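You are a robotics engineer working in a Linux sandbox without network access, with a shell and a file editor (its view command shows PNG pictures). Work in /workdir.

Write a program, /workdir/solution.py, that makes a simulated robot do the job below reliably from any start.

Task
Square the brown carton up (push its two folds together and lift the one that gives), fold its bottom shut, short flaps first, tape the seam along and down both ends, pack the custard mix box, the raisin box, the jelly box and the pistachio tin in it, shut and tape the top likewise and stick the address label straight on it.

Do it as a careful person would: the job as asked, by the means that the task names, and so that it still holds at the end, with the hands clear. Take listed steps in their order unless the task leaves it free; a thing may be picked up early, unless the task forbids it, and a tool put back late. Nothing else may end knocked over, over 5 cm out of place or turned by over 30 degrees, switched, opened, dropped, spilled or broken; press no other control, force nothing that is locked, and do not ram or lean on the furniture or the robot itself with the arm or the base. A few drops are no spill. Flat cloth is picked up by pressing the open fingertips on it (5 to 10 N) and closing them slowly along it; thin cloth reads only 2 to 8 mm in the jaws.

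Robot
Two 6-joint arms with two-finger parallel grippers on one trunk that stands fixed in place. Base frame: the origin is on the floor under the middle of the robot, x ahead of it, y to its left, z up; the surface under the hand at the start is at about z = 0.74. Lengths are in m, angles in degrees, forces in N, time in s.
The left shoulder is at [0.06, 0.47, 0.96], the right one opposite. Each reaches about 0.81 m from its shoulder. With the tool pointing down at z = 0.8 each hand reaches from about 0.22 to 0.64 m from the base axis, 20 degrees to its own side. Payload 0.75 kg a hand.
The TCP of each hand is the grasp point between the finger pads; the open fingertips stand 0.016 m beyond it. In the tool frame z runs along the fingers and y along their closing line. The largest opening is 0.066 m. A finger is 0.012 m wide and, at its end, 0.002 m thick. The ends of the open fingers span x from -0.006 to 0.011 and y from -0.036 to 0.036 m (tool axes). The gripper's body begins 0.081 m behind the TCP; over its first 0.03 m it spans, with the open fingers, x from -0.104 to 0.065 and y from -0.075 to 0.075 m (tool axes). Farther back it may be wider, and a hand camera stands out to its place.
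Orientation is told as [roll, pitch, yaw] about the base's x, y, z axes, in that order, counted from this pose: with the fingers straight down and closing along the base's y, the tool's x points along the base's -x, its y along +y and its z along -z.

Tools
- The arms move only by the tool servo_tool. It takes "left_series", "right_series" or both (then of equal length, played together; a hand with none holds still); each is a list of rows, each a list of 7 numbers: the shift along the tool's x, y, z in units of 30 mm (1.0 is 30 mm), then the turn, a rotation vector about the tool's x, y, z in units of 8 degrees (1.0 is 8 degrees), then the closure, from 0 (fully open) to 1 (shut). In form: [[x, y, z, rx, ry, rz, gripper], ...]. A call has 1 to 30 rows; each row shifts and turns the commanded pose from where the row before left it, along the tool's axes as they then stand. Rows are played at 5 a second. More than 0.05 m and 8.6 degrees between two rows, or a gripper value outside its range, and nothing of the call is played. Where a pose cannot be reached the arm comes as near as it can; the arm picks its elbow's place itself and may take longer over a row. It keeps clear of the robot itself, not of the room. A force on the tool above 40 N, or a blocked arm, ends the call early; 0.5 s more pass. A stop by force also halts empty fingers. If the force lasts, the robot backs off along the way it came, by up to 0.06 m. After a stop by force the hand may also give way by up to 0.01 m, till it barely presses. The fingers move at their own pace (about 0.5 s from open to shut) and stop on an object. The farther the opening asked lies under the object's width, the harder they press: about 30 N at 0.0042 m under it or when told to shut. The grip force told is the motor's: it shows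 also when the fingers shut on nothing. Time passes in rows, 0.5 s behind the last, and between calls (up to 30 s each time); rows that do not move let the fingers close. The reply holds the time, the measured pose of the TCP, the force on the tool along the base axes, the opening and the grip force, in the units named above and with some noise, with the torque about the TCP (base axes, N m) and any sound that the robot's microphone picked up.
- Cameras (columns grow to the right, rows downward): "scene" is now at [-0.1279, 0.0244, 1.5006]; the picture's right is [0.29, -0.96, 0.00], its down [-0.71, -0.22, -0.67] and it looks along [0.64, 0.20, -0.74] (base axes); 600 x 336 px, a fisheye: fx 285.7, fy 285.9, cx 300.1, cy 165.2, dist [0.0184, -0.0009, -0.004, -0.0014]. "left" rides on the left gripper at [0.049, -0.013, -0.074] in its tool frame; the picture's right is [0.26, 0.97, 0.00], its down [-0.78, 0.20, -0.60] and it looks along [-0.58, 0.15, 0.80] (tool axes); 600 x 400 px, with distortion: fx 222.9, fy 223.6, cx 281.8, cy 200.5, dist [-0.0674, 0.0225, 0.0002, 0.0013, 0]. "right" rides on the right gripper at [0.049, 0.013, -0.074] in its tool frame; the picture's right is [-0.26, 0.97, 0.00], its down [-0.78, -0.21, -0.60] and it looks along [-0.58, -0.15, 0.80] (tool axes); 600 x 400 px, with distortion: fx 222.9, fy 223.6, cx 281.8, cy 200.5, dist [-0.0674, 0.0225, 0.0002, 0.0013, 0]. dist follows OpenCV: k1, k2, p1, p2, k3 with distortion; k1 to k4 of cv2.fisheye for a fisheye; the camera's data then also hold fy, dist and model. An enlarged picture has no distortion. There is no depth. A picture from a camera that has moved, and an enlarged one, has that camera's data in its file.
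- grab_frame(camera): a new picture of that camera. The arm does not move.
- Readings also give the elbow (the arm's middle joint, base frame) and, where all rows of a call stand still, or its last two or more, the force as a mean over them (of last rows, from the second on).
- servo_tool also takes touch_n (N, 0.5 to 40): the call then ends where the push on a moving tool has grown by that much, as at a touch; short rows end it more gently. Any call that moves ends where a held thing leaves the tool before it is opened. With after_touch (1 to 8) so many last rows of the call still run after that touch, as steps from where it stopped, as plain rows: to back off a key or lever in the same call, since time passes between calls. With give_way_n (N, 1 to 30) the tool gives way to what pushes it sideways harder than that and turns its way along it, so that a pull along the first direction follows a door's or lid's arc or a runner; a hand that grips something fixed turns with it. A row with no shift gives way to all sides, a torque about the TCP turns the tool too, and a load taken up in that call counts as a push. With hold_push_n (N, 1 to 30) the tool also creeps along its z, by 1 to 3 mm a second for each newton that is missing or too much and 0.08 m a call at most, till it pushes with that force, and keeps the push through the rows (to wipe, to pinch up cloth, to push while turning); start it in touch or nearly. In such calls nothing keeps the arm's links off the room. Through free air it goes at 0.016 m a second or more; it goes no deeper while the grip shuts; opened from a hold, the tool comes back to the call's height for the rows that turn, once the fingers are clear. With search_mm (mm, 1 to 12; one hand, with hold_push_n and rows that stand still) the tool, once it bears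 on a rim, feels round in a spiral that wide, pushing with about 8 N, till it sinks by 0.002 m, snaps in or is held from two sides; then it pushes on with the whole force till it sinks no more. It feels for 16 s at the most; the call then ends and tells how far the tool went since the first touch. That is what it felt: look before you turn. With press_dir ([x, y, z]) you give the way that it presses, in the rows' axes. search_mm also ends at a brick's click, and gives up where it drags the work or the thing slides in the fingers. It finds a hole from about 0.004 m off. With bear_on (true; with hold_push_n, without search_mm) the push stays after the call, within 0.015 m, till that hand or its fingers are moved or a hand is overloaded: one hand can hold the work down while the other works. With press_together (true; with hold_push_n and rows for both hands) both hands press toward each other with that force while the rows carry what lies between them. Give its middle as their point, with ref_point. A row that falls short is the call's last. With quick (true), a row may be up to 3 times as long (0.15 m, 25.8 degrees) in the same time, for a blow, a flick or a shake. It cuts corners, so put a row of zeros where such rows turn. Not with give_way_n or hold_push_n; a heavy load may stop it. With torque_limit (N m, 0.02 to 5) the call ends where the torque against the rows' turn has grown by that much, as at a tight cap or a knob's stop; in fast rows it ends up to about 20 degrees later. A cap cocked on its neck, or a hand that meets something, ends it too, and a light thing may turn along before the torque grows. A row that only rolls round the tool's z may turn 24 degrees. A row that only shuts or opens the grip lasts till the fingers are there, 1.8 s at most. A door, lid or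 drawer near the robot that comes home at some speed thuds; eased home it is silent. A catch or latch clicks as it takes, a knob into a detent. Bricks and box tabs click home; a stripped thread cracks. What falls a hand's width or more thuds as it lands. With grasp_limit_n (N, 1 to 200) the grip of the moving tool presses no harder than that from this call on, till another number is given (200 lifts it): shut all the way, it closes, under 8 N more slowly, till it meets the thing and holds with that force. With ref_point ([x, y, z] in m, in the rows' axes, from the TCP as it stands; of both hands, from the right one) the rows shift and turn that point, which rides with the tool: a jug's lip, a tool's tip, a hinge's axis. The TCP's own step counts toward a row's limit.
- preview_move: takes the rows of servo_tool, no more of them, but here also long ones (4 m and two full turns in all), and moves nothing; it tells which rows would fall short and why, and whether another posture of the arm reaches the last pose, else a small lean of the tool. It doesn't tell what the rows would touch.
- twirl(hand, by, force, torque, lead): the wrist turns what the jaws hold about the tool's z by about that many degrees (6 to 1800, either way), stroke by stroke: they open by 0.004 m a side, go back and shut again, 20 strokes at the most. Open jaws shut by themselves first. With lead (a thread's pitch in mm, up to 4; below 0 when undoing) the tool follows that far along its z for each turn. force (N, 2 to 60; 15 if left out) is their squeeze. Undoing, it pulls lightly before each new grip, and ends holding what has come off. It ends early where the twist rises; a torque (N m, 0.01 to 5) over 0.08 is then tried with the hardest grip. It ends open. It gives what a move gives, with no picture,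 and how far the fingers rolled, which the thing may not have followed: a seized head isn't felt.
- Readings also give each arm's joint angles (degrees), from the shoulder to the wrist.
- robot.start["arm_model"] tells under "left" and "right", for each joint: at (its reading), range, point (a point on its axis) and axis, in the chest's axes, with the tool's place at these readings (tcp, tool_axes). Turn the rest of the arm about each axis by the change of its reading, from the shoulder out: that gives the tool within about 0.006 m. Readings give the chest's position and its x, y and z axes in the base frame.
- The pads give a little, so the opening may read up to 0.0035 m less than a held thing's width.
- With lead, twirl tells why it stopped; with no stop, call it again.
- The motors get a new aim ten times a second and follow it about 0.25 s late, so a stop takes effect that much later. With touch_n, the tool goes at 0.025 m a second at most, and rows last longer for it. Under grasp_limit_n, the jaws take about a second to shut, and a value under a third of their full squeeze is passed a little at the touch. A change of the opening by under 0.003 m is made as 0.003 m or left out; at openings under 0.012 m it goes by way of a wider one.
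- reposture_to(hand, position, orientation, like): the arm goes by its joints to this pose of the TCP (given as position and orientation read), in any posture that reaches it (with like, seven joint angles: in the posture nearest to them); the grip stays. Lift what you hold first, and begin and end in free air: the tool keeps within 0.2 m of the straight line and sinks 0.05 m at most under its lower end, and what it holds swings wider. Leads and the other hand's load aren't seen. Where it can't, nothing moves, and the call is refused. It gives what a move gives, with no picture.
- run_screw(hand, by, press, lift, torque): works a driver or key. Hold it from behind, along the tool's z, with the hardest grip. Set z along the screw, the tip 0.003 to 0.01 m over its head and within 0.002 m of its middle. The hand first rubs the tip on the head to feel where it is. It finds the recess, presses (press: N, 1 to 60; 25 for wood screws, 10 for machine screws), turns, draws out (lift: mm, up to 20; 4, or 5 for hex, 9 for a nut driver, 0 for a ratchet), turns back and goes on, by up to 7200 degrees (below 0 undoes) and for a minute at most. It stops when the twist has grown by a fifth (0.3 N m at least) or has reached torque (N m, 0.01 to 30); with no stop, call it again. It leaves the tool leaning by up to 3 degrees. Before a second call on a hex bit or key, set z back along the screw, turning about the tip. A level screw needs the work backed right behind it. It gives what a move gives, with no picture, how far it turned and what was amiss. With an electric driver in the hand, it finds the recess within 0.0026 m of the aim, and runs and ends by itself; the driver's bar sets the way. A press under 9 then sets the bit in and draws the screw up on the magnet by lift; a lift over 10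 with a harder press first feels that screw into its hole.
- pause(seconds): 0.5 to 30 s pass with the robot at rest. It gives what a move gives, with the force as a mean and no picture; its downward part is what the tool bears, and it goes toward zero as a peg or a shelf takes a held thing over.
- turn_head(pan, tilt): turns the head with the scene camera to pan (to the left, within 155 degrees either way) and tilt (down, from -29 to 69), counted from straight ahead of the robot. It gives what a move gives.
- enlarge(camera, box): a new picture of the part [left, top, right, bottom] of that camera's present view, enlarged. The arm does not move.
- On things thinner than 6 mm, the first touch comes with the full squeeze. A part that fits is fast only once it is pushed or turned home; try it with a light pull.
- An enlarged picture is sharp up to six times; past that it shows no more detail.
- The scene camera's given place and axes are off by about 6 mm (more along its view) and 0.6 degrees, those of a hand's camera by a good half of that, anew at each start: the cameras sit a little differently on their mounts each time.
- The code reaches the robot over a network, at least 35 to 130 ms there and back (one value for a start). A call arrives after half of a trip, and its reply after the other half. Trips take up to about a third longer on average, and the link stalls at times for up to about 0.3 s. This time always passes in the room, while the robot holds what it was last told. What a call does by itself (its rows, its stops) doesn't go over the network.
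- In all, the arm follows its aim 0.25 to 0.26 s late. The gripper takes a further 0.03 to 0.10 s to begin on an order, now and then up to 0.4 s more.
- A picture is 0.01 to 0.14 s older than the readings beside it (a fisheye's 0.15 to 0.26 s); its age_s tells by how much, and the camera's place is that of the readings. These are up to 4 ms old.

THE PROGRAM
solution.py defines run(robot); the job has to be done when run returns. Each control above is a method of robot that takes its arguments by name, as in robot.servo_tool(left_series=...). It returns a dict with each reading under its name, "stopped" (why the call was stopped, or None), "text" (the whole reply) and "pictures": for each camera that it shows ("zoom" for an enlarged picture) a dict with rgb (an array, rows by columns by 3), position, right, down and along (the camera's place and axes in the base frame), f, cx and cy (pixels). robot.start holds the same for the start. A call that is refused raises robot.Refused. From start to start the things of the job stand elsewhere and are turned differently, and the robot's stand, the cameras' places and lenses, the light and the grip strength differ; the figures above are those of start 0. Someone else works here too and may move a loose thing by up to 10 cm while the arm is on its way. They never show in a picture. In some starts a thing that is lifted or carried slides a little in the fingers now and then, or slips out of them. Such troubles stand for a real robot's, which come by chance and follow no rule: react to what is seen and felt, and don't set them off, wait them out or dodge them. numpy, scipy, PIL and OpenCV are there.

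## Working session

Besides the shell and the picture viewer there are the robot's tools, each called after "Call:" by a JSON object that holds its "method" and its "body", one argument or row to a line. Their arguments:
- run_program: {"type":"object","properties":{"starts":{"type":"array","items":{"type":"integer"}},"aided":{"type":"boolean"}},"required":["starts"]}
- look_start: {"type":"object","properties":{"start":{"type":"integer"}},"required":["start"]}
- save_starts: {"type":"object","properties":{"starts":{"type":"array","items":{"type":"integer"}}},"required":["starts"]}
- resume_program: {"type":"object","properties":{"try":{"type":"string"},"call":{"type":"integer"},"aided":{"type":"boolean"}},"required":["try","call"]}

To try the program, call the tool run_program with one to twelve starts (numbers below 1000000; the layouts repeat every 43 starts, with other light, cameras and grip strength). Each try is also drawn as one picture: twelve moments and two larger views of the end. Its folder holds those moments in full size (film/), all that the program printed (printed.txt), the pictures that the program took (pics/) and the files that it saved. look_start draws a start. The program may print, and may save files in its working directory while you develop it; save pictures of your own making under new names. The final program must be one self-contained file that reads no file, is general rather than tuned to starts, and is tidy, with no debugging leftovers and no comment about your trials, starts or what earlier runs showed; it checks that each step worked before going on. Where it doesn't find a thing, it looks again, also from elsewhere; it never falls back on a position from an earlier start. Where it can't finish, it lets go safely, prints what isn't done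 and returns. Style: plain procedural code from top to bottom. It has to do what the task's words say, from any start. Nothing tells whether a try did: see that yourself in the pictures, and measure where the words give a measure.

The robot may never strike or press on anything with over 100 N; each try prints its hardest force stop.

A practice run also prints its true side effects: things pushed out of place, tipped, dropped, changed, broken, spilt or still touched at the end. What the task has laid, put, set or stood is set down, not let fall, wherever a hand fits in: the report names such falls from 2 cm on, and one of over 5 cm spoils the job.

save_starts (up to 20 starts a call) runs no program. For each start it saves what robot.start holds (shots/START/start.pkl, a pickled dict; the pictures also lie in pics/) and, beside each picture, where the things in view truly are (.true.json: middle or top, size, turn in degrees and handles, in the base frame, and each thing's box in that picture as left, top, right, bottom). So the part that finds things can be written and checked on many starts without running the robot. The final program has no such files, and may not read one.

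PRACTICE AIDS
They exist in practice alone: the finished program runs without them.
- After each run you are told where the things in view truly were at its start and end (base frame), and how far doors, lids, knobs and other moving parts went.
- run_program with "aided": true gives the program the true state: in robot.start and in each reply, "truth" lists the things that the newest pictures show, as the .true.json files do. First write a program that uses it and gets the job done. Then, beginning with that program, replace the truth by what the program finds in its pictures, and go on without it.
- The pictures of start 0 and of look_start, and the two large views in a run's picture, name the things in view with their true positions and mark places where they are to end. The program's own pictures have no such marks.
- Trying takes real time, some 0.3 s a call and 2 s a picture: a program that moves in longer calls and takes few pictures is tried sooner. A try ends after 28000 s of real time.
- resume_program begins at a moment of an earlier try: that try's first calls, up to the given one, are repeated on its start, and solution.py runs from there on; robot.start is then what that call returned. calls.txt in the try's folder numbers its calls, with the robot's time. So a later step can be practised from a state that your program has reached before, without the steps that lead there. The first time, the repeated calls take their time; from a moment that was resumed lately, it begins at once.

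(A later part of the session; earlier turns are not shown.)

```bash
cd /workdir && wc -l s/*.py && cat s/40_tape.py
```

```text
  415 s/10_base.py
  256 s/20_vision.py
  165 s/25_survey.py
   47 s/27_room.py
  458 s/30_carton.py
  241 s/40_tape.py
  170 s/50_pack.py
  117 s/60_label.py
  205 s/70_job.py
 2074 total
# ---------------------------------------------------------------- taping
# The gun's axes: x from the handle to the roller, z along the roll's axle.

ROLLER, GUN_GRIP = vec(0.1415, -0.0505, 0), vec(-0.04, -0.017, -0.019)
GUN_HAND = leaning(-X, 4, X)
GUN_WAY = vec(0.38, -0.47, TABLE + 0.3)
GUN_OUTLINE = np.array([(x, y, z) for x, y in ((0.15, -0.06), (0.08, 0.04), (0.03, 0.062), (-0.153, -0.03))
                        for z in (-0.029, 0.029)])


def held_gun(numbers):
    """The gun's middle and axes in the tool's axes, from how it has turned and slid in the fingers."""
    axes = GUN_HAND.T @ Rotation.from_rotvec(np.radians(numbers[:3])).as_matrix()
    return -axes @ (GUN_GRIP + numbers[3:]), axes


def gun_grip(place):
    middle, axes = vec(place[0], place[1], TABLE + 0.029), rot(Z, place[2])
    tips = middle + axes @ GUN_GRIP
    for skew in (0, 3, -3, 6, -6, 9, -9, 12, -12):
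        hand = rot(Z, skew) @ axes @ GUN_HAND
        postures = [solve('right', (tips + Z * up, hand)) for up in (0, 0.1, 0.2)]
        if all(allowed(q) and abs(q[5] - postures[0][5]) < 90 and abs(q[5]) < 167 for q in postures):
            return tips, hand
    raise RuntimeError('the tape gun lies out of reach')


def on_gun_way(tips, axes):
    """The pose half way between the gun's place and the carton, with the wrist rolled as at the gun's place."""
    return GUN_WAY, rot(Z, -heading(tips - shoulder('right'))) @ axes


def take_gun():
    """Lifts the gun in a light grip, so that its nose sinks till the handle lies against the hand."""
    place = state['places']['tape gun'] if state['gun_home'] is None else find_thing('tape gun')
    arms['right']['grip'] = 0.0
    for _ in range(6):
        tips, axes = gun_grip(place)
        swing(right=(tips + Z * 0.11, axes), wait=3)
        near = sight('right', lying_gun, place, (0.01, 0.01, 5), 0.06, place[2] + np.arange(-30, 31, 6))
        if near is None:
            park('right')
            place = find_thing('tape gun', place)
            continue
        place, before = near, tips
        tips, axes = gun_grip(place)
        if np.linalg.norm(tips - before) > 0.02 or abs(solve('right', (tips, axes))[5] - arms['right']['joints'][5]) > 30:
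            continue
        move(right=(tips + Z * 0.05, axes), speed=0.015)
        settle('right')
        if lies_at([grab('right')], lying_gun(place)) and approach('right', (tips, axes)):
            jaws(right=1, grasp_limit_n=14)
            brief(f'gun {read_gap("right")} {state["reply"]["right_finger_force"]}')
            if 0.016 < read_gap('right') < 0.028:
                state['gun_home'] = place if state['gun_home'] is None else state['gun_home']
                hold_gun(vec(0, 47, 0, 0, 0, 0))
                move(right=(tips + Z * 0.02, axes), speed=0.005)
                move(right=(tips + Z * 0.155, axes), speed=0.015)
                jaws(right=1, grasp_limit_n=200)
                brief(f'gun {read_gap("right")} {state["reply"]["right_finger_force"]}')
                move(right=[(tips + Z * 0.2, axes), on_gun_way(tips, axes)], speed=0.02)
                return
            jaws(right=0)
        move(right=shifted('right', Z * 0.08), speed=0.015)
    raise RuntimeError('the tape gun cannot be picked up')


def hold_gun(numbers):
    middle, axes = held_gun(numbers)
    state['gun'] = numbers
    arms['right'].update(holds='tape gun', point=middle + axes @ ROLLER, load=middle + GUN_OUTLINE @ axes.T)


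def measure_gun():
    """Sees how the gun sits in the fingers."""
    tips, hand = read_pose('right')

    def shape_at(numbers):
        middle, axes = held_gun(numbers)
        return gun_shape(tips + hand @ middle, hand @ axes)

    pictures = [close_up(grab('scene'), shape_at(state['gun'])), grab('right')]
    spread = (2, 8, 2, 0.006, 0.001, 0.004)
    numbers, share, count = max((measure(pictures, shape_at, state['gun'] + vec(0, more, 0, 0, 0, 0), spread)
                                 for more in (-10, 0, 10)), key=lambda found: found[2])
    for p in pictures: seen(p, shape_at, numbers, share, count)
    if share < 0.35 or not 35 < numbers[1] < 60:
        raise RuntimeError('the tape gun does not sit right in the hand')
    hold_gun(numbers)


def gun_at(box, u, z, lean):
    """The hand's pose with the roller over the seam and the handle leaning along it."""
    down = -Z * cos(lean) - box['along'] * sin(lean)
    axle = np.cross(Z, box['along'])
    axes = np.column_stack([down, np.cross(axle, down), axle]) @ held_gun(state['gun'])[1].T
    return in_reach('right', box_point(box, u, 0, z), axes, arms['right']['point'], 0.592)


def roller_place(box):
    """Where the roller is: along the seam, across it and over the rim."""
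    tips, axes = read_pose('right')
    offset = tips + axes @ arms['right']['point'] - box_point(box, 0, 0, 0)
    return vec(offset @ box['along'], offset @ np.cross(box['along'], Z), offset[2])


def roll(box, u, z, lean, push=np.zeros(3), speed=0.006):
    """Leads the roller there, steering it back to the seam, and gives the sounds that were heard."""
    state['heard'] = ''
    tips, axes = gun_at(box, u, z, lean)
    move(right=(tips + np.cross(box['along'], Z) * state['steer'], axes), speed=speed, free=False, push={'right': push})
    state['steer'] = np.clip(state['steer'] - 0.5 * roller_place(box)[1], -0.01, 0.01)
    gun_note(f'{u} {z} {state["heard"]} {ints(roller_place(box)*1000)} g{read_gap("right")*1000:.1f}')
    return state['heard']


def lay_along(box, *stages):
    """Rolls over the top, by (place, lean). Where no tape comes off the roll, it goes back and presses harder."""
    for (start, first_lean), (end, lean) in zip(stages, stages[1:]):
        for force in (12, 16, 20):
            if 'rip' in roll(box, end, 0.015, lean, box['along'] * (end < 0) - Z * force):
                break
            roll(box, end, 0.022, lean)
            roll(box, start, 0.022, first_lean)
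            roll(box, start, 0.015, first_lean, -Z * (force + 4))
        else:
            raise RuntimeError('the tape does not stick to the seam')


def hold_corner(box):
    """The left hand makes way for the gun and presses on the far left corner instead."""
    way = rot(Z, -47) @ box['along']

    def corner(z, out=0.0):
        return box_point(box, 0.06, 0.06, z) + way * out, leaning(way, 62, way)

    back_off('left', 0.018)
    arms['left']['grip'] = 0.8
    move(left=[corner(0.03, 0.03), corner(0.015)], speed=0.015)
    move(left=corner(0.004), speed=0.005, free=False, push={'left': -Z * 12})


def back_off(hand, distance):
    """Takes the load off the fingertips and draws them back."""
    move(**{hand: arms[hand]['aim']}, free=False)
    move(**{hand: shifted(hand, unit(Z * 0.5 - arms[hand]['aim'][1][:, 2]) * distance)}, speed=0.006, free=False)


def press_wall(box, end, z, lean, force, speed=0.004):
    """Presses the roller on an end wall; less hard where the grip is weak, or the gun would twist out of it."""
    strength = np.clip((state['reply']['right_finger_force'] - 7) / 20, 0.65, 1)
    return roll(box, 0.122 * end, z, lean, -box['along'] * end * force * strength, speed)


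def dab(box, end, z, lean, force):
    """Presses the roller anew on an end wall, which sticks the tape better than rolling does."""
    return roll(box, 0.124 * end, z, lean) + press_wall(box, end, z, lean, force)


def lay_on_end(box, end, heights, lean):
    """Rolls over an end wall from height to height, again and harder while too little tape comes off the roll."""
    heard = ''
    for force, enough in ((8, 2), (10, 1), (12, 1)):
        for z in heights:
            if z != heights[0]:
                heard += press_wall(box, end, z, lean, 6, 0.006)
            heard += dab(box, end, z, lean, force)
        if heard.count('rip') >= enough:
            return heard
    raise RuntimeError('the tape does not stick to the end of the carton')


def tape_right_end(box):
    along = box['along']
    swing(right=gun_at(box, -0.21, 0.03, -20), turn=8, wait=3)
    measure_gun()
    gun_note('hang')
    move(right=gun_at(box, -0.14, -0.044, -55), speed=0.02)
    settle('right')
    state['steer'] = 0.0
    lay_on_end(box, -1, (-0.044, -0.022, 0), -55)
    for u, z, lean, push in ((-0.118, 0.016, -38, along * 4), (-0.1, 0.026, -20, along),
                             (-0.096, 0.024, -10, along), (-0.096, 0.015, -5, along * 2 - Z * 11)):
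        roll(box, u, z, lean, push)
    lay_along(box, (-0.096, -5), (-0.062, 0), (-0.03, 0))


def tape_left_end(box):
    lay_along(box, (-0.03, 0), (0.01, 10), (0.045, 15), (0.08, 22))
    for u, z, lean, force in ((0.092, 0.015, 35, 7), (0.106, 0.012, 52, 4), (0.122, 0, 62, 2)):
        roll(box, u, z, lean, -Z * force)
    for top in (-0.008, -0.014, -0.02, -0.026):
        roll(box, 0.126, top, 69)
        if roller_place(box)[2] < -0.005:
            break
    heard = lay_on_end(box, 1, (top, top - 0.017, top - 0.034), 69)
    for lean, force in ((56, 6), (46, 6), (41, 7), (36, 8), (31, 9), (36, 11), (26, 11)):
        if 'snap' not in heard:
            heard = dab(box, 1, top - 0.04, lean, force) if force > 7 else press_wall(box, 1, top - 0.038, lean, force)
    if 'snap' not in heard:
        raise RuntimeError('the tape is not cut')
    roll(box, 0.145, top - 0.034, 42)
    move(right=[gun_at(box, 0.16, 0.04, 25), gun_at(box, 0.1, 0.1, 0), gun_at(box, -0.2, 0.1, -10)], speed=0.02)


def put_gun_back():
    """Sets the gun's nose on the table and lowers the handle."""
    tips, axes = gun_grip(state['gun_home'])
    forward = unit(axes[:, 0] * vec(1, 1, 0))
    nose = vec(*(tips + forward * 0.19)[:2], TABLE)

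    def lowered(angle, up=0.0):
        return nose + rot(np.cross(Z, forward), angle) @ (tips - nose) + Z * up, axes

    swing(right=on_gun_way(tips, axes), turn=8)
    move(right=lowered(50, 0.03))
    move(right=[lowered(angle) for angle in (50, 40, 30, 20, 10, 0)], speed=0.01, free=False)
    release('right')
    state['places']['tape gun'], state['gun_home'] = state['gun_home'], None
    move(right=shifted('right', Z * 0.13))


def covered(picture, points, across):
    """Whether tape, which is deeper in colour than the card beside it, lies on both sides of these points."""
    beside, on = (np.array([sample(picture['saturation'], project(picture, points + across * v)) for v in (-far, far)])
                  for far in (0.055, 0.006))
    print('  tape', np.round(np.nanmedian(beside), 2), np.round(on.min(0), 1))
    return (on > 1.18 * np.nanmedian(beside)).mean() > 0.85


def is_taped(box):
    """Looks along the seam and at the left end with the head, and at the right end with the right hand."""
    across = np.cross(box['along'], Z)
    seam = np.linspace(box_point(box, -0.1, 0, SHUT), box_point(box, 0.1, 0, SHUT), 14)
    left, right = (np.linspace(box_point(box, u, 0, -0.004), box_point(box, u, 0, -0.028), 5) for u in (0.108, -0.108))
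    picture = close_up(grab('scene'), box['shape'])
    arms['right']['grip'] = 0.0
    swing(right=looking_at('right', right[-1] - Z * 0.05, unit(Z * 1.3 - box['along']), 0.3, box['along']), wait=3)
    seen_from_right = grab('right')
    park('right')
    return covered(picture, seam, across) & covered(picture, left, across) & covered(seen_from_right, right, across)
```

```bash
cd /workdir && cat s/70_job.py && cat s/10_base.py
```

```text
# ---------------------------------------------------------------- the job

BENCH, TIPPING = vec(0.375, -0.21, 122), vec(0.295, -0.17, 94)
AJAR = (80, 80, 72, 72)


def bring_to(goal):
    """Finds the carton and, unless it stands there, takes it to the goal."""
    for _ in range(4):
        box = find_again()
        if not box['lying'] and (np.abs(wrap(box['place'] - goal)) < (0.018, 0.018, 6)).all():
            brief('stands ' + fl(box))
            return box
        expect(goal, box['rim'], box['flaps'])
        if box['open']:
            stand_up(box, goal)
        else:
            slide(box, goal)
        park(*HANDS)
    raise RuntimeError('the carton cannot be brought into place')


def find_tube(near):
    """Place of the carton and the angle by which it has risen."""
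    spread, headings = (0.01, 0.01, 5, 10), near[2] + TURNS
    guess = max((match('scene', flat_shape, vec(*near[:3], angle), spread, 0.15, headings) for angle in range(2, 100, 18)),
                key=lambda found: found[1])[0]
    return find('carton', flat_shape, guess, spread, least=0.55)


def open_carton():
    place = find_tube(state['places']['carton']) if state['tried_folds'] else vec(0, 0, 0, 0)
    if place[3] < 8:
        place = lay_ready()
    state['places']['carton'], state['tried_folds'] = place[:3], True
    middle, along = frame_at(place)
    if len(place) == 3 or place[3] < 78:
        square_up(place)
        park(*HANDS)
        middle = middle - along * fold_travel(place)
    rim = middle + along * 0.075 - np.cross(along, Z) * WALL / 2
    if abs(find_carton((vec(*rim[:2], heading(along)), BOTTOM_UP, (0, 0, 0, 0), True))['shear']) > 14:
        raise RuntimeError('the carton has not stayed square')
    brief('lying ' + fl('bottom'))


def shut_and_tape():
    box = bring_to(BENCH)
    if box['open']:
        fold_short_flaps(box)
        expect(box['place'], box['rim'], (55, 55, 0, 0))
        expect(box['place'], box['rim'], AJAR)
        fold_long_flaps(box)
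    take_over_seam(box)
    park('right')
    box = find_carton((box['place'], box['rim'], (), False))
    expect(box['place'], box['rim'], AJAR)
    take_gun()
    tape_right_end(box)
    hold_corner(box)
    tape_left_end(box)
    put_gun_back()
    back_off('left', 0.05)
    release('left')
    park(*HANDS)
    if not is_taped(find_carton((box['place'], box['rim'], (), False))):
        raise RuntimeError('the tape leaves part of the seam bare')
    brief('sealed ' + fl(state['box']))


def turn_over():
    if not find_again()['lying']:
        box = bring_to(off_edge(TIPPING))
        rim = box['centre'] + np.cross(box['along'], Z) * 0.105
        expect(vec(*rim[:2], box['place'][2]), UPRIGHT, lying=True)
        tip_over(box)
        park(*HANDS)
        if not find_again()['lying']:
            raise RuntimeError('the carton has not tipped over')
    brief('tipped ' + fl('top'))


def make_ready_for_packing():
    box = bring_to(BENCH)
    spread_flaps(box)
    park(*HANDS)
    if find_carton((box['place'], UPRIGHT, (-5, 0, -20, -27), False))['flaps'][2:].max() > -8:
        raise RuntimeError('the long flaps do not stay open')


def fetch_label():
    """Takes the label, with the carton drawn nearer where the feeder stands behind it."""
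    place = find('label', label_shape, vec(0.53, 0.05, 0), reach=0.35)
    end, along = frame_at(place)
    bring_to(BENCH if (end - along * 0.12)[1] > -0.03 else off_edge(TIPPING))
    take_label(place)


def label_carton():
    hand, skew = state['label']
    if arms[hand]['holds']:
        stick_label(find_again(), hand, skew)
    check_label(find_again())
    print(lab())


def put_board_back():
    if state['board'] is None:
        return
    home = state['board'][0]
    bring_to(vec(0.34, max(home[1] - 0.228, -0.29), 94))
    for _ in range(4):
        place = state['board'][1] = find_board(state['board'][1], 0.05)
        if place[1] < home[1] + 0.03:
            return
        state['board'][1] = shove('left', place, BOARD_SIZE, place[1] - home[1] - 0.01)
    raise RuntimeError('the board does not go back to its place')


def let_go(hand):
    """Sets down what the hand holds, but for the label, or notes where it was lost, and draws the hand back."""
    aim_at_reading(hand)
    holds, (x, y, z) = arms[hand]['holds'], arms[hand]['aim'][0]
    if holds == 'label':
        move(**{hand: shifted(hand, Z * 0.05)}, speed=0.01)
    elif holds == 'tape gun' and read_gap(hand) > 0.012:
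        move(right=shifted(hand, Z * max(0.01, GUN_WAY[2] + 0.05 - z)), speed=0.015)
        put_gun_back()
    elif holds in GOODS:
        move(**{hand: shifted(hand, Z * max(0.01, TABLE + (0.24 if y < -0.08 else 0.1) - z))}, speed=0.015)
        if read_gap(hand) > 0.012:
            hand_over(hand, holds)
        else:
            release(hand)
            state['goods'][holds] = vec(x, y, 0, TABLE)
            state['dropped'].add(holds)
    else:
        release(hand, min(arms[hand]['grip'], 0.65))
        back_off(hand, 0.03)
        move(**{hand: shifted(hand, Z * 0.02)})


def attempt(name, step, *details):
    """Does a step, and tells whether it got through without trouble."""
    try:
        step(*details)
        return True
    except (RuntimeError, state['robot'].Refused) as trouble:
        print(f'TROUBLE [{CALL[0]}] {name}: {trouble}', where())
        return False


def put_down_here(hand):
    """Lowers what the hand still holds till it meets something, and lets go of it."""
    aim_at_reading(hand)
    approach(hand, shifted(hand, Z * (TABLE + 0.015 - arms[hand]['aim'][0][2])))
    place, holds = read_pose(hand)[0], arms[hand]['holds']
    release(hand)
    if holds in GOODS:
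        state['goods'][holds] = vec(*place[:2], 0, TABLE)
        state['dropped'].add(holds)
    move(**{hand: shifted(hand, Z * 0.06)}, speed=0.015)


def recover():
    """Frees both hands and moves them aside; tells whether that worked."""
    for hand in HANDS[::-1]:
        if not any(attempt(f'draw the {hand} hand back', let_go, hand) for _ in range(3)) and arms[hand]['holds']:
            attempt(f'empty the {hand} hand', put_down_here, hand)
    if any(arms[hand]['holds'] not in (None, 'label') for hand in HANDS):
        return False
    if any(attempt('move the arms aside', park, *HANDS) for _ in range(2)):
        for hand in HANDS:
            attempt(f'steady the {hand} arm', reposture, hand, arms[hand]['joints'])
    return True


def achieve(name, step, *details):
    """Does a step, and begins it anew where it goes wrong."""
    for _ in range(4):
        if attempt(name, step, *details):
            return True
        if not recover():
            break
    return False


STEPS = [('find the things', survey), ('make room', make_room), ('square the carton up', open_carton),
         ('shut and tape the bottom', shut_and_tape), ('turn the carton over', turn_over),
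         ('stand the carton open', make_ready_for_packing), *[('pack the ' + name, pack, name) for name in GOODS],
         ('shut and tape the top', shut_and_tape), ('take the label', fetch_label), ('stick the label on', label_carton),
         ('leave the board in its place', put_board_back)]


def run(robot):
    wake_up(robot)
    for number, step in enumerate(STEPS):
        if not achieve(*step):
            for hand in HANDS:
                if arms[hand]['holds']:
                    attempt(f'empty the {hand} hand', put_down_here, hand)
            attempt('move the arms aside', park, *HANDS)
            print('Not done:', '; '.join(name for name, *_ in STEPS[number:]))
            return
    print('Done: the carton is packed, taped and labelled.')
import cv2
import numpy as np
from scipy import ndimage, optimize
from scipy.spatial.transform import Rotation

X, Y, Z = np.eye(3)
HANDS = ('left', 'right')
SIDE = {'left': 1, 'right': -1}
TABLE = 0.74

state = {}
arms = {}


# ---------------------------------------------------------------- geometry

def vec(*values):
    return np.array(values, float)


def unit(v):
    return v / np.linalg.norm(v)


def sin(degrees):
    return np.sin(np.radians(degrees))


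def cos(degrees):
    return np.cos(np.radians(degrees))


def rot(axis, degrees):
    return Rotation.from_rotvec(unit(axis) * np.radians(degrees)).as_matrix()


def rotvec(matrix):
    return np.degrees(Rotation.from_matrix(matrix).as_rotvec())


def heading(v):
    return np.degrees(np.arctan2(v[1], v[0]))


def wrap(degrees, period=360):
    return (degrees + period / 2) % period - period / 2


def tool_axes(z, x):
    """Tool axes with the fingers along z and the camera's side towards x."""
    z = unit(z)
    x = unit(x - z * (z @ x))
    return np.column_stack([x, np.cross(z, x), z])


# ---------------------------------------------------------------- arm model
# A pose is (place of the fingertips, tool axes).

DOWN = np.diag([-1.0, 1.0, -1.0])
UPPER_ARM, FOREARM, HAND, TIP = 0.3059, 0.3, 0.2157, 0.016
JOINT_LOW = vec(-172, -102, 5, -172, -103, -172)
JOINT_HIGH = vec(172, 68, 175, 172, 124, 172)
JOINT_LAG = vec(0.1, 0.66, 0.37, 0.2, 0.22, 0.15)
JOINT_STIFFNESS = vec(68, 240, 220, 55, 70, 10)
OUTLINE = np.array([(x, side * y, z) for side in (-1, 1) for x, y, z in (
    (0, 0.036, 0), (0.066, 0.025, -0.086), (0.066, 0.025, -0.116), (0, 0.08, -0.097), (0, 0.08, -0.141),
    (-0.106, 0.025, -0.097), (-0.106, 0.025, -0.166), (0.03, 0.03, -0.25), (-0.03, 0.03, -0.25))])


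def shoulder(hand):
    return vec(0.06, 0.47 * SIDE[hand], 0.96)


def joint_signs(hand):
    return vec(-SIDE[hand], 1, 1, -SIDE[hand], 1, -SIDE[hand])


def chain(hand, joints):
    """Pose, joint axes and points on those axes at these joint angles."""
    q = joints * joint_signs(hand)
    waist = rot(Z, q[0])
    elbow = shoulder(hand) + waist @ rot(Y, q[1] + 11.31) @ Z * UPPER_ARM
    forearm = waist @ rot(Y, q[1] + q[2] - 90)
    wrist = elbow + forearm @ X * FOREARM
    bent = forearm @ rot(X, q[3]) @ rot(Y, q[4])
    axes = np.array([Z, waist @ Y, waist @ Y, forearm @ X, bent @ Y, bent @ X])
    points = np.array([shoulder(hand), shoulder(hand), elbow, wrist, wrist, wrist])
    pose = (wrist + bent @ X * HAND, bent @ rot(X, q[5]) @ rot(Y, -90) @ DOWN)
    return pose, axes * joint_signs(hand)[:, None], points


def flip(joints):
    """The same pose with the wrist bent the other way."""
    return joints * vec(1, 1, 1, 1, -1, 1) + vec(0, 0, 0, 180, 0, 180)


def solve(hand, pose, near=None):
    """Joint angles for a pose: nearest to `near`, else with the wrist bent down."""
    wrist = pose[0] - HAND * pose[1][:, 2] - shoulder(hand)
    out, far = np.hypot(wrist[0], wrist[1]), np.linalg.norm(wrist)
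    if far > UPPER_ARM + FOREARM - 0.004:
        return None
    lean = np.arctan2(out, wrist[2]) - np.arccos(
        (UPPER_ARM ** 2 + far ** 2 - FOREARM ** 2) / (2 * UPPER_ARM * far))
    pitch = np.degrees(np.arctan2(UPPER_ARM * np.cos(lean) - wrist[2], out - UPPER_ARM * np.sin(lean)))
    lift = np.degrees(lean) - 11.31
    rest = (rot(Z, heading(wrist)) @ rot(Y, pitch)).T @ pose[1] @ DOWN @ rot(Y, 90)
    roll, bend, twist = Rotation.from_matrix(rest).as_euler('XYX', degrees=True)
    q = vec(heading(wrist), lift, pitch + 90 - lift, roll, bend, twist) * joint_signs(hand)
    if near is None:
        return q
    return min((near + wrap(c - near) for c in (q, flip(q))), key=lambda c: np.abs(c - near).sum())


def allowed(joints):
    return joints is not None and (joints > JOINT_LOW).all() and (joints < JOINT_HIGH).all()


def in_reach(hand, point, axes, held=np.zeros(3), reach=0.582):
    """The pose that brings the fingertips, or a held point, there; the hand leans towards its shoulder as far as that takes."""
    back, arm = shoulder(hand) - point, held + Z * HAND
    for lean in range(46):
        leant = rot(np.cross(back, axes @ arm), lean) @ axes
        if np.linalg.norm(back + leant @ arm) < reach:
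            break
    return point - leant @ held, leant


# ---------------------------------------------------------------- moving

def note(reply):
    state.update(reply=reply, heard=state['heard'] + reply.get('heard', ''))
    return reply


def told_joints(hand):
    return np.delete(state['reply'][hand + '_joint angles'], 2)


def told_pose(hand):
    axes = Rotation.from_euler('xyz', state['reply'][hand + '_orientation'], degrees=True).as_matrix() @ DOWN
    return vec(*state['reply'][hand + '_position']) + axes[:, 2] * TIP, axes


def corrected(hand, pose, joints, offset):
    """Where a pose that rides on the hand truly is, when the joints stand off their readings by `offset`."""
    (told, told_axes), (true, true_axes) = chain(hand, joints)[0], chain(hand, joints + offset)[0]
    turn = true_axes @ told_axes.T
    return true + turn @ (pose[0] - told), turn @ pose[1]


def read_joints(hand):
    return told_joints(hand) + arms[hand]['offset']


def read_pose(hand):
    return corrected(hand, told_pose(hand), told_joints(hand), arms[hand]['offset'])


def read_gap(hand):
    return state['reply'][hand + '_finger_gap']


def read_force(hand):
    return vec(*state['reply'][hand + '_force'])


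def aim_at_reading(hand):
    arms[hand].update(aim=read_pose(hand), joints=read_joints(hand), way=np.zeros(6), push=np.zeros(3))


def rest_at_reading(hand):
    """After a stop, the robot counts its rows from the measured pose."""
    aim_at_reading(hand)
    arms[hand]['sent'] = told_pose(hand)


def wake_up(robot):
    state.update(robot=robot, heard='', heap=(np.zeros(3), 0, 0), guesses=[], gun_home=None, label=None, board=None, tried_folds=False,
                 dropped=set(), on_side=set(), stacks={-1: 0, 1: 0},
                 mounts={camera: np.zeros(6) for camera in HANDS + ('scene',)})
    note(robot.start)
    for hand in HANDS:
        arms[hand] = {'grip': 0.0, 'sag': vec(0, -0.3, 0.05, 0, -0.14, 0), 'push': np.zeros(3),
                      'point': np.zeros(3), 'load': np.zeros((1, 3)), 'offset': np.zeros(6), 'holds': None}
        rest_at_reading(hand)


def step_count(a, b, speed, turn):
    steps = max(np.linalg.norm(b[0] - a[0]) / speed, np.linalg.norm(rotvec(a[1].T @ b[1])) / turn)
    return max(1, int(np.ceil(steps - 1e-6)))


def between(a, b, share):
    turn = Rotation.from_rotvec(np.radians(rotvec(a[1].T @ b[1])) * share).as_matrix()
    return a[0] + (b[0] - a[0]) * share, a[1] @ turn


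def row_between(a, b, grip):
    shift = (b[0] - b[1][:, 2] * TIP) - (a[0] - a[1][:, 2] * TIP)
    return [float(v) for v in (*(a[1].T @ shift / 0.03), *(rotvec(a[1].T @ b[1]) / 8), grip)]


def commands(hand, path, push):
    """Poses that lead the soft, sticking joints along the path while the tip pushes."""
    arm = arms[hand]
    joints, way, poses = arm['joints'], arm['way'].copy(), []
    mark = read_joints(hand) if not arm['push'].any() and not push.any() else joints
    for count, pose in enumerate(path, 1):
        joints = solve(hand, pose, joints)
        if not allowed(joints):
            raise RuntimeError(f'the {hand} hand cannot reach {np.round(pose[0], 3)}')
        moving = np.abs(joints - mark) > 0.15
        way, mark = np.where(moving, np.sign(joints - mark), way), np.where(moving, joints, mark)
        _, axes, points = chain(hand, joints)
        force = arm['push'] + (push - arm['push']) * count / len(path)
        give = np.degrees(np.cross(axes, pose[0] + pose[1] @ arm['point'] - points) @ force / JOINT_STIFFNESS)
        poses.append(chain(hand, joints - arm['offset'] + way * JOINT_LAG + arm['sag'] + give)[0])
    return poses, joints, way


def play(paths, free=True, push=None, **options):
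    """Plays one pose a row, and tells whether it got through untouched. In free air the lag is learned as sag."""
    push = {hand: (push or {}).get(hand, np.zeros(3)) for hand in paths}
    plans = {hand: commands(hand, paths[hand], push[hand]) for hand in paths}
    sent = {hand: [arms[hand]['sent']] for hand in paths}
    for stage in zip(*(plans[hand][0] for hand in paths)):
        steps = max(step_count(sent[hand][-1], goal, 0.046, 8.4) for hand, goal in zip(paths, stage))
        for hand, goal in zip(paths, stage):
            sent[hand] += [between(sent[hand][-1], goal, k / steps) for k in range(1, steps + 1)]
    for first in range(0, len(sent[hand]) - 1, 30):
        poses = {hand: sent[hand][first:first + 31] for hand in paths}
        series = {hand + '_series': [row_between(a, b, arms[hand]['grip']) for a, b in zip(part, part[1:])]
                  for hand, part in poses.items()}
        stopped = note(state['robot'].servo_tool(**series, **options))['stopped']
        for hand, part in poses.items():
            arms[hand]['sent'] = part[-1]
            if stopped:
                rest_at_reading(hand)
            if stopped and "on the row's line" in stopped:
                way = unit(part[-1][0] - part[0][0])
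                arms[hand]['sent'] = (part[0][0] + way * (way @ (told_pose(hand)[0] - part[0][0])), part[-1][1])
                return False
        if stopped:
            raise RuntimeError(f'a move was {stopped}')
    for hand in paths:
        arm = arms[hand]
        arm.update(aim=paths[hand][-1], joints=plans[hand][1], way=plans[hand][2], push=push[hand])
        lag = arm['joints'] - read_joints(hand)
        if free and not push[hand].any() and np.abs(lag).max() < 6:
            arm['sag'] = arm['sag'] + 0.8 * np.clip(lag, -2.5, 2.5)
    return True


def as_lists(left, right):
    goals = {hand: goal for hand, goal in zip(HANDS, (left, right)) if goal is not None}
    goals = {hand: goal if isinstance(goal, list) else [goal] for hand, goal in goals.items()}
    longest = max(len(goal) for goal in goals.values())
    return {hand: goal + goal[-1:] * (longest - len(goal)) for hand, goal in goals.items()}


def move(left=None, right=None, speed=0.03, turn=7, wait=1, **options):
    """Straight lines through the given poses; speed and turn are per row."""
    goals = as_lists(left, right)
    paths = {hand: [arms[hand]['aim']] for hand in goals}
    for stage in zip(*goals.values()):
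        steps = max(step_count(paths[hand][-1], goal, speed, turn) for hand, goal in zip(goals, stage))
        for hand, goal in zip(goals, stage):
            start = paths[hand][-1]
            paths[hand] += [between(start, goal, k / steps) for k in range(1, steps + 1)]
    return play({hand: path[1:] + path[-1:] * wait for hand, path in paths.items()}, **options)


def approach(hand, pose):
    """Goes there gently, and tells whether it got through untouched. Joints that turn round feel like a touch at first."""
    start = arms[hand]['aim']
    move(**{hand: between(start, pose, min(0.5, 0.01 / np.linalg.norm(pose[0] - start[0])))}, speed=0.006, wait=0)
    return move(**{hand: pose}, speed=0.006, touch_n=9)


def clears(hand, joints):
    """Whether the hand and its load pass over the things on the table."""
    place, axes = chain(hand, joints)[0]
    points = place + np.vstack([OUTLINE, arms[hand]['load']]) @ axes.T
    middle, radius, top = state['heap']
    near = np.linalg.norm((points - middle)[:, :2], axis=1) < radius
    return (points[:, 2] > TABLE + np.where(near, max(top + 0.025, 0.11), 0.11)).all()


def swing(left=None, right=None, turn=7, wait=1, flipped=(), **options):
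    """Even joint motion to the given poses: up, over the things on the table and down."""
    goals = {hand: goal for hand, goal in zip(HANDS, (left, right)) if goal is not None}
    ends, paths = {}, {}
    for hand, goal in goals.items():
        end = solve(hand, goal)
        ends[hand] = wrap(flip(end)) if hand in flipped and end is not None else end
        if not allowed(ends[hand]):
            raise RuntimeError(f'the {hand} hand cannot reach {np.round(goal[0], 3)}')
    steps = max(max(step_count(arms[hand]['aim'], goal, 0.03, turn),
                    int(np.abs(ends[hand] - arms[hand]['joints']).max() / turn) + 1) for hand, goal in goals.items())
    lift = vec(0, -1.5, 0, 0, 0, 0)
    for hand in goals:
        line = np.linspace(arms[hand]['joints'], ends[hand], steps + 1)
        need = np.array([next((k for k in range(30) if clears(hand, q + lift * k) or not allowed(q + lift * (k + 1))), 30)
                         for q in line])
        need = (need[None] - np.abs(np.arange(steps + 1)[None] - np.arange(steps + 1)[:, None])).max(1)
        route = [line[0] + lift * k for k in range(2, need[0], 2)] + list(line + need[:, None] * lift)
        paths[hand] = [chain(hand, q)[0] for q in route + [line[-1] + lift * k for k in range(need[-1] - 1, -1, -2)]]
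        paths[hand].append(goals[hand])
    longest = max(len(path) for path in paths.values()) + wait - 1
    play({hand: path + path[-1:] * (longest - len(path)) for hand, path in paths.items()}, **options)
    for hand in goals:
        if np.abs(read_joints(hand) - ends[hand]).max() > 45:
            reposture(hand, ends[hand])


def reposture(hand, joints):
    told = joints - arms[hand]['offset']
    place, axes = chain(hand, told)[0]
    note(state['robot'].reposture_to(
        hand=hand, position=(place - axes[:, 2] * TIP).tolist(), like=np.insert(told, 2, 0).tolist(),
        orientation=Rotation.from_matrix(axes @ DOWN).as_euler('xyz', degrees=True).tolist()))
    arms[hand].update(aim=chain(hand, joints)[0], sent=(place, axes), joints=joints, way=np.zeros(6))


def shifted(hand, shift):
    return in_reach(hand, arms[hand]['aim'][0] + shift, arms[hand]['aim'][1], reach=0.596)


def settle(*hands):
    """Takes out what is left of the lag, in free air."""
    for _ in range(2):
        late = [h for h in hands if np.linalg.norm(read_pose(h)[0] - arms[h]['aim'][0]) > 0.002]
        if late:
            move(**{hand: arms[hand]['aim'] for hand in late})


def jaws(left=None, right=None, **options):
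    """Sets the closure, 0 open to 1 shut, and leaves the arms as they are."""
    series = {}
    for hand, closure in zip(HANDS, (left, right)):
        if closure is not None:
            arms[hand]['grip'] = float(closure)
            series[hand + '_series'] = [[0.0] * 6 + [float(closure)]]
    if note(state['robot'].servo_tool(**series, **options))['stopped']:
        for name in series:
            rest_at_reading(name.split('_')[0])


def release(hand, closure=0):
    jaws(**{hand: closure})
    arms[hand].update(holds=None, point=np.zeros(3), load=np.zeros((1, 3)))


def pause(seconds):
    note(state['robot'].pause(seconds=seconds))


# ---------------------------------------------------------------- cameras

def turn_head(pan, tilt):
    note(state['robot'].turn_head(pan=float(pan), tilt=float(tilt)))


def placed(picture, mount, offset=None):
    """The picture with its camera where it truly is; a mount is a shift and a turn in the camera's own axes."""
    pose = picture['told']
    if picture['camera'] in HANDS:
        pose = corrected(picture['camera'], pose, picture['joints'], offset)
    frame = pose[1] @ picture['frame']
    axes = frame @ Rotation.from_rotvec(np.radians(mount[3:])).as_matrix() @ frame.T @ pose[1]
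    return dict(picture, position=pose[0] + frame @ mount[:3], right=axes[:, 0], down=axes[:, 1], along=axes[:, 2])


def received(picture, camera, whole=None):
    axes = np.column_stack([picture['right'], picture['down'], picture['along']])
    axes = Rotation.from_matrix(axes).as_matrix()
    picture = dict(picture, camera=camera, told=(vec(*picture['position']), axes),
                   frame=np.eye(3) if whole is None else axes.T @ whole['told'][1],
                   joints=told_joints(camera) if camera in HANDS else None)
    picture = placed(picture, state['mounts'][camera], arms[camera]['offset'] if camera in HANDS else None)
    return develop(picture, None if whole is None else whole['white'])


def grab(camera):
    return received(state['robot'].grab_frame(camera=camera)['pictures'][camera], camera)


def project(picture, points):
    offset = np.asarray(points) - picture['position']
    x, y, z = offset @ picture['right'], offset @ picture['down'], offset @ picture['along']
    k = picture.get('dist')
    if picture.get('model') == 'fisheye':
        radius = np.hypot(x, y) + 1e-12
        angle = np.arctan2(radius, z)
        scale = angle * np.polyval([k[3], k[2], k[1], k[0], 1], angle ** 2) / radius
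        a, b = x * scale, y * scale
    else:
        a, b = x / np.maximum(z, 1e-3), y / np.maximum(z, 1e-3)
        if picture.get('model') == 'radial':
            r2 = np.minimum(a * a + b * b, 6)
            scale = np.polyval([k[4], k[1], k[0], 1], r2)
            a, b = (a * scale + 2 * k[2] * a * b + k[3] * (r2 + 2 * a * a),
                    b * scale + k[2] * (r2 + 2 * b * b) + 2 * k[3] * a * b)
    return np.stack([picture['cx'] + picture['f'] * a, picture['cy'] + picture.get('fy', picture['f']) * b], -1)


def enlarge(picture, point, radius):
    """A sharper picture of what lies within that radius of a point."""
    height, width = picture['rgb'].shape[:2]
    half = np.clip(radius * picture['f'] / np.linalg.norm(point - picture['position']), 20, height / 2 - 1)
    u, v = np.clip(project(picture, point), half, (width - half, height - half))
    box = [int(u - half), int(v - half), int(u + half), int(v + half)]
    zoom = state['robot'].enlarge(camera=picture['camera'], box=box)['pictures']['zoom']
    return received(zoom, picture['camera'], picture)
```

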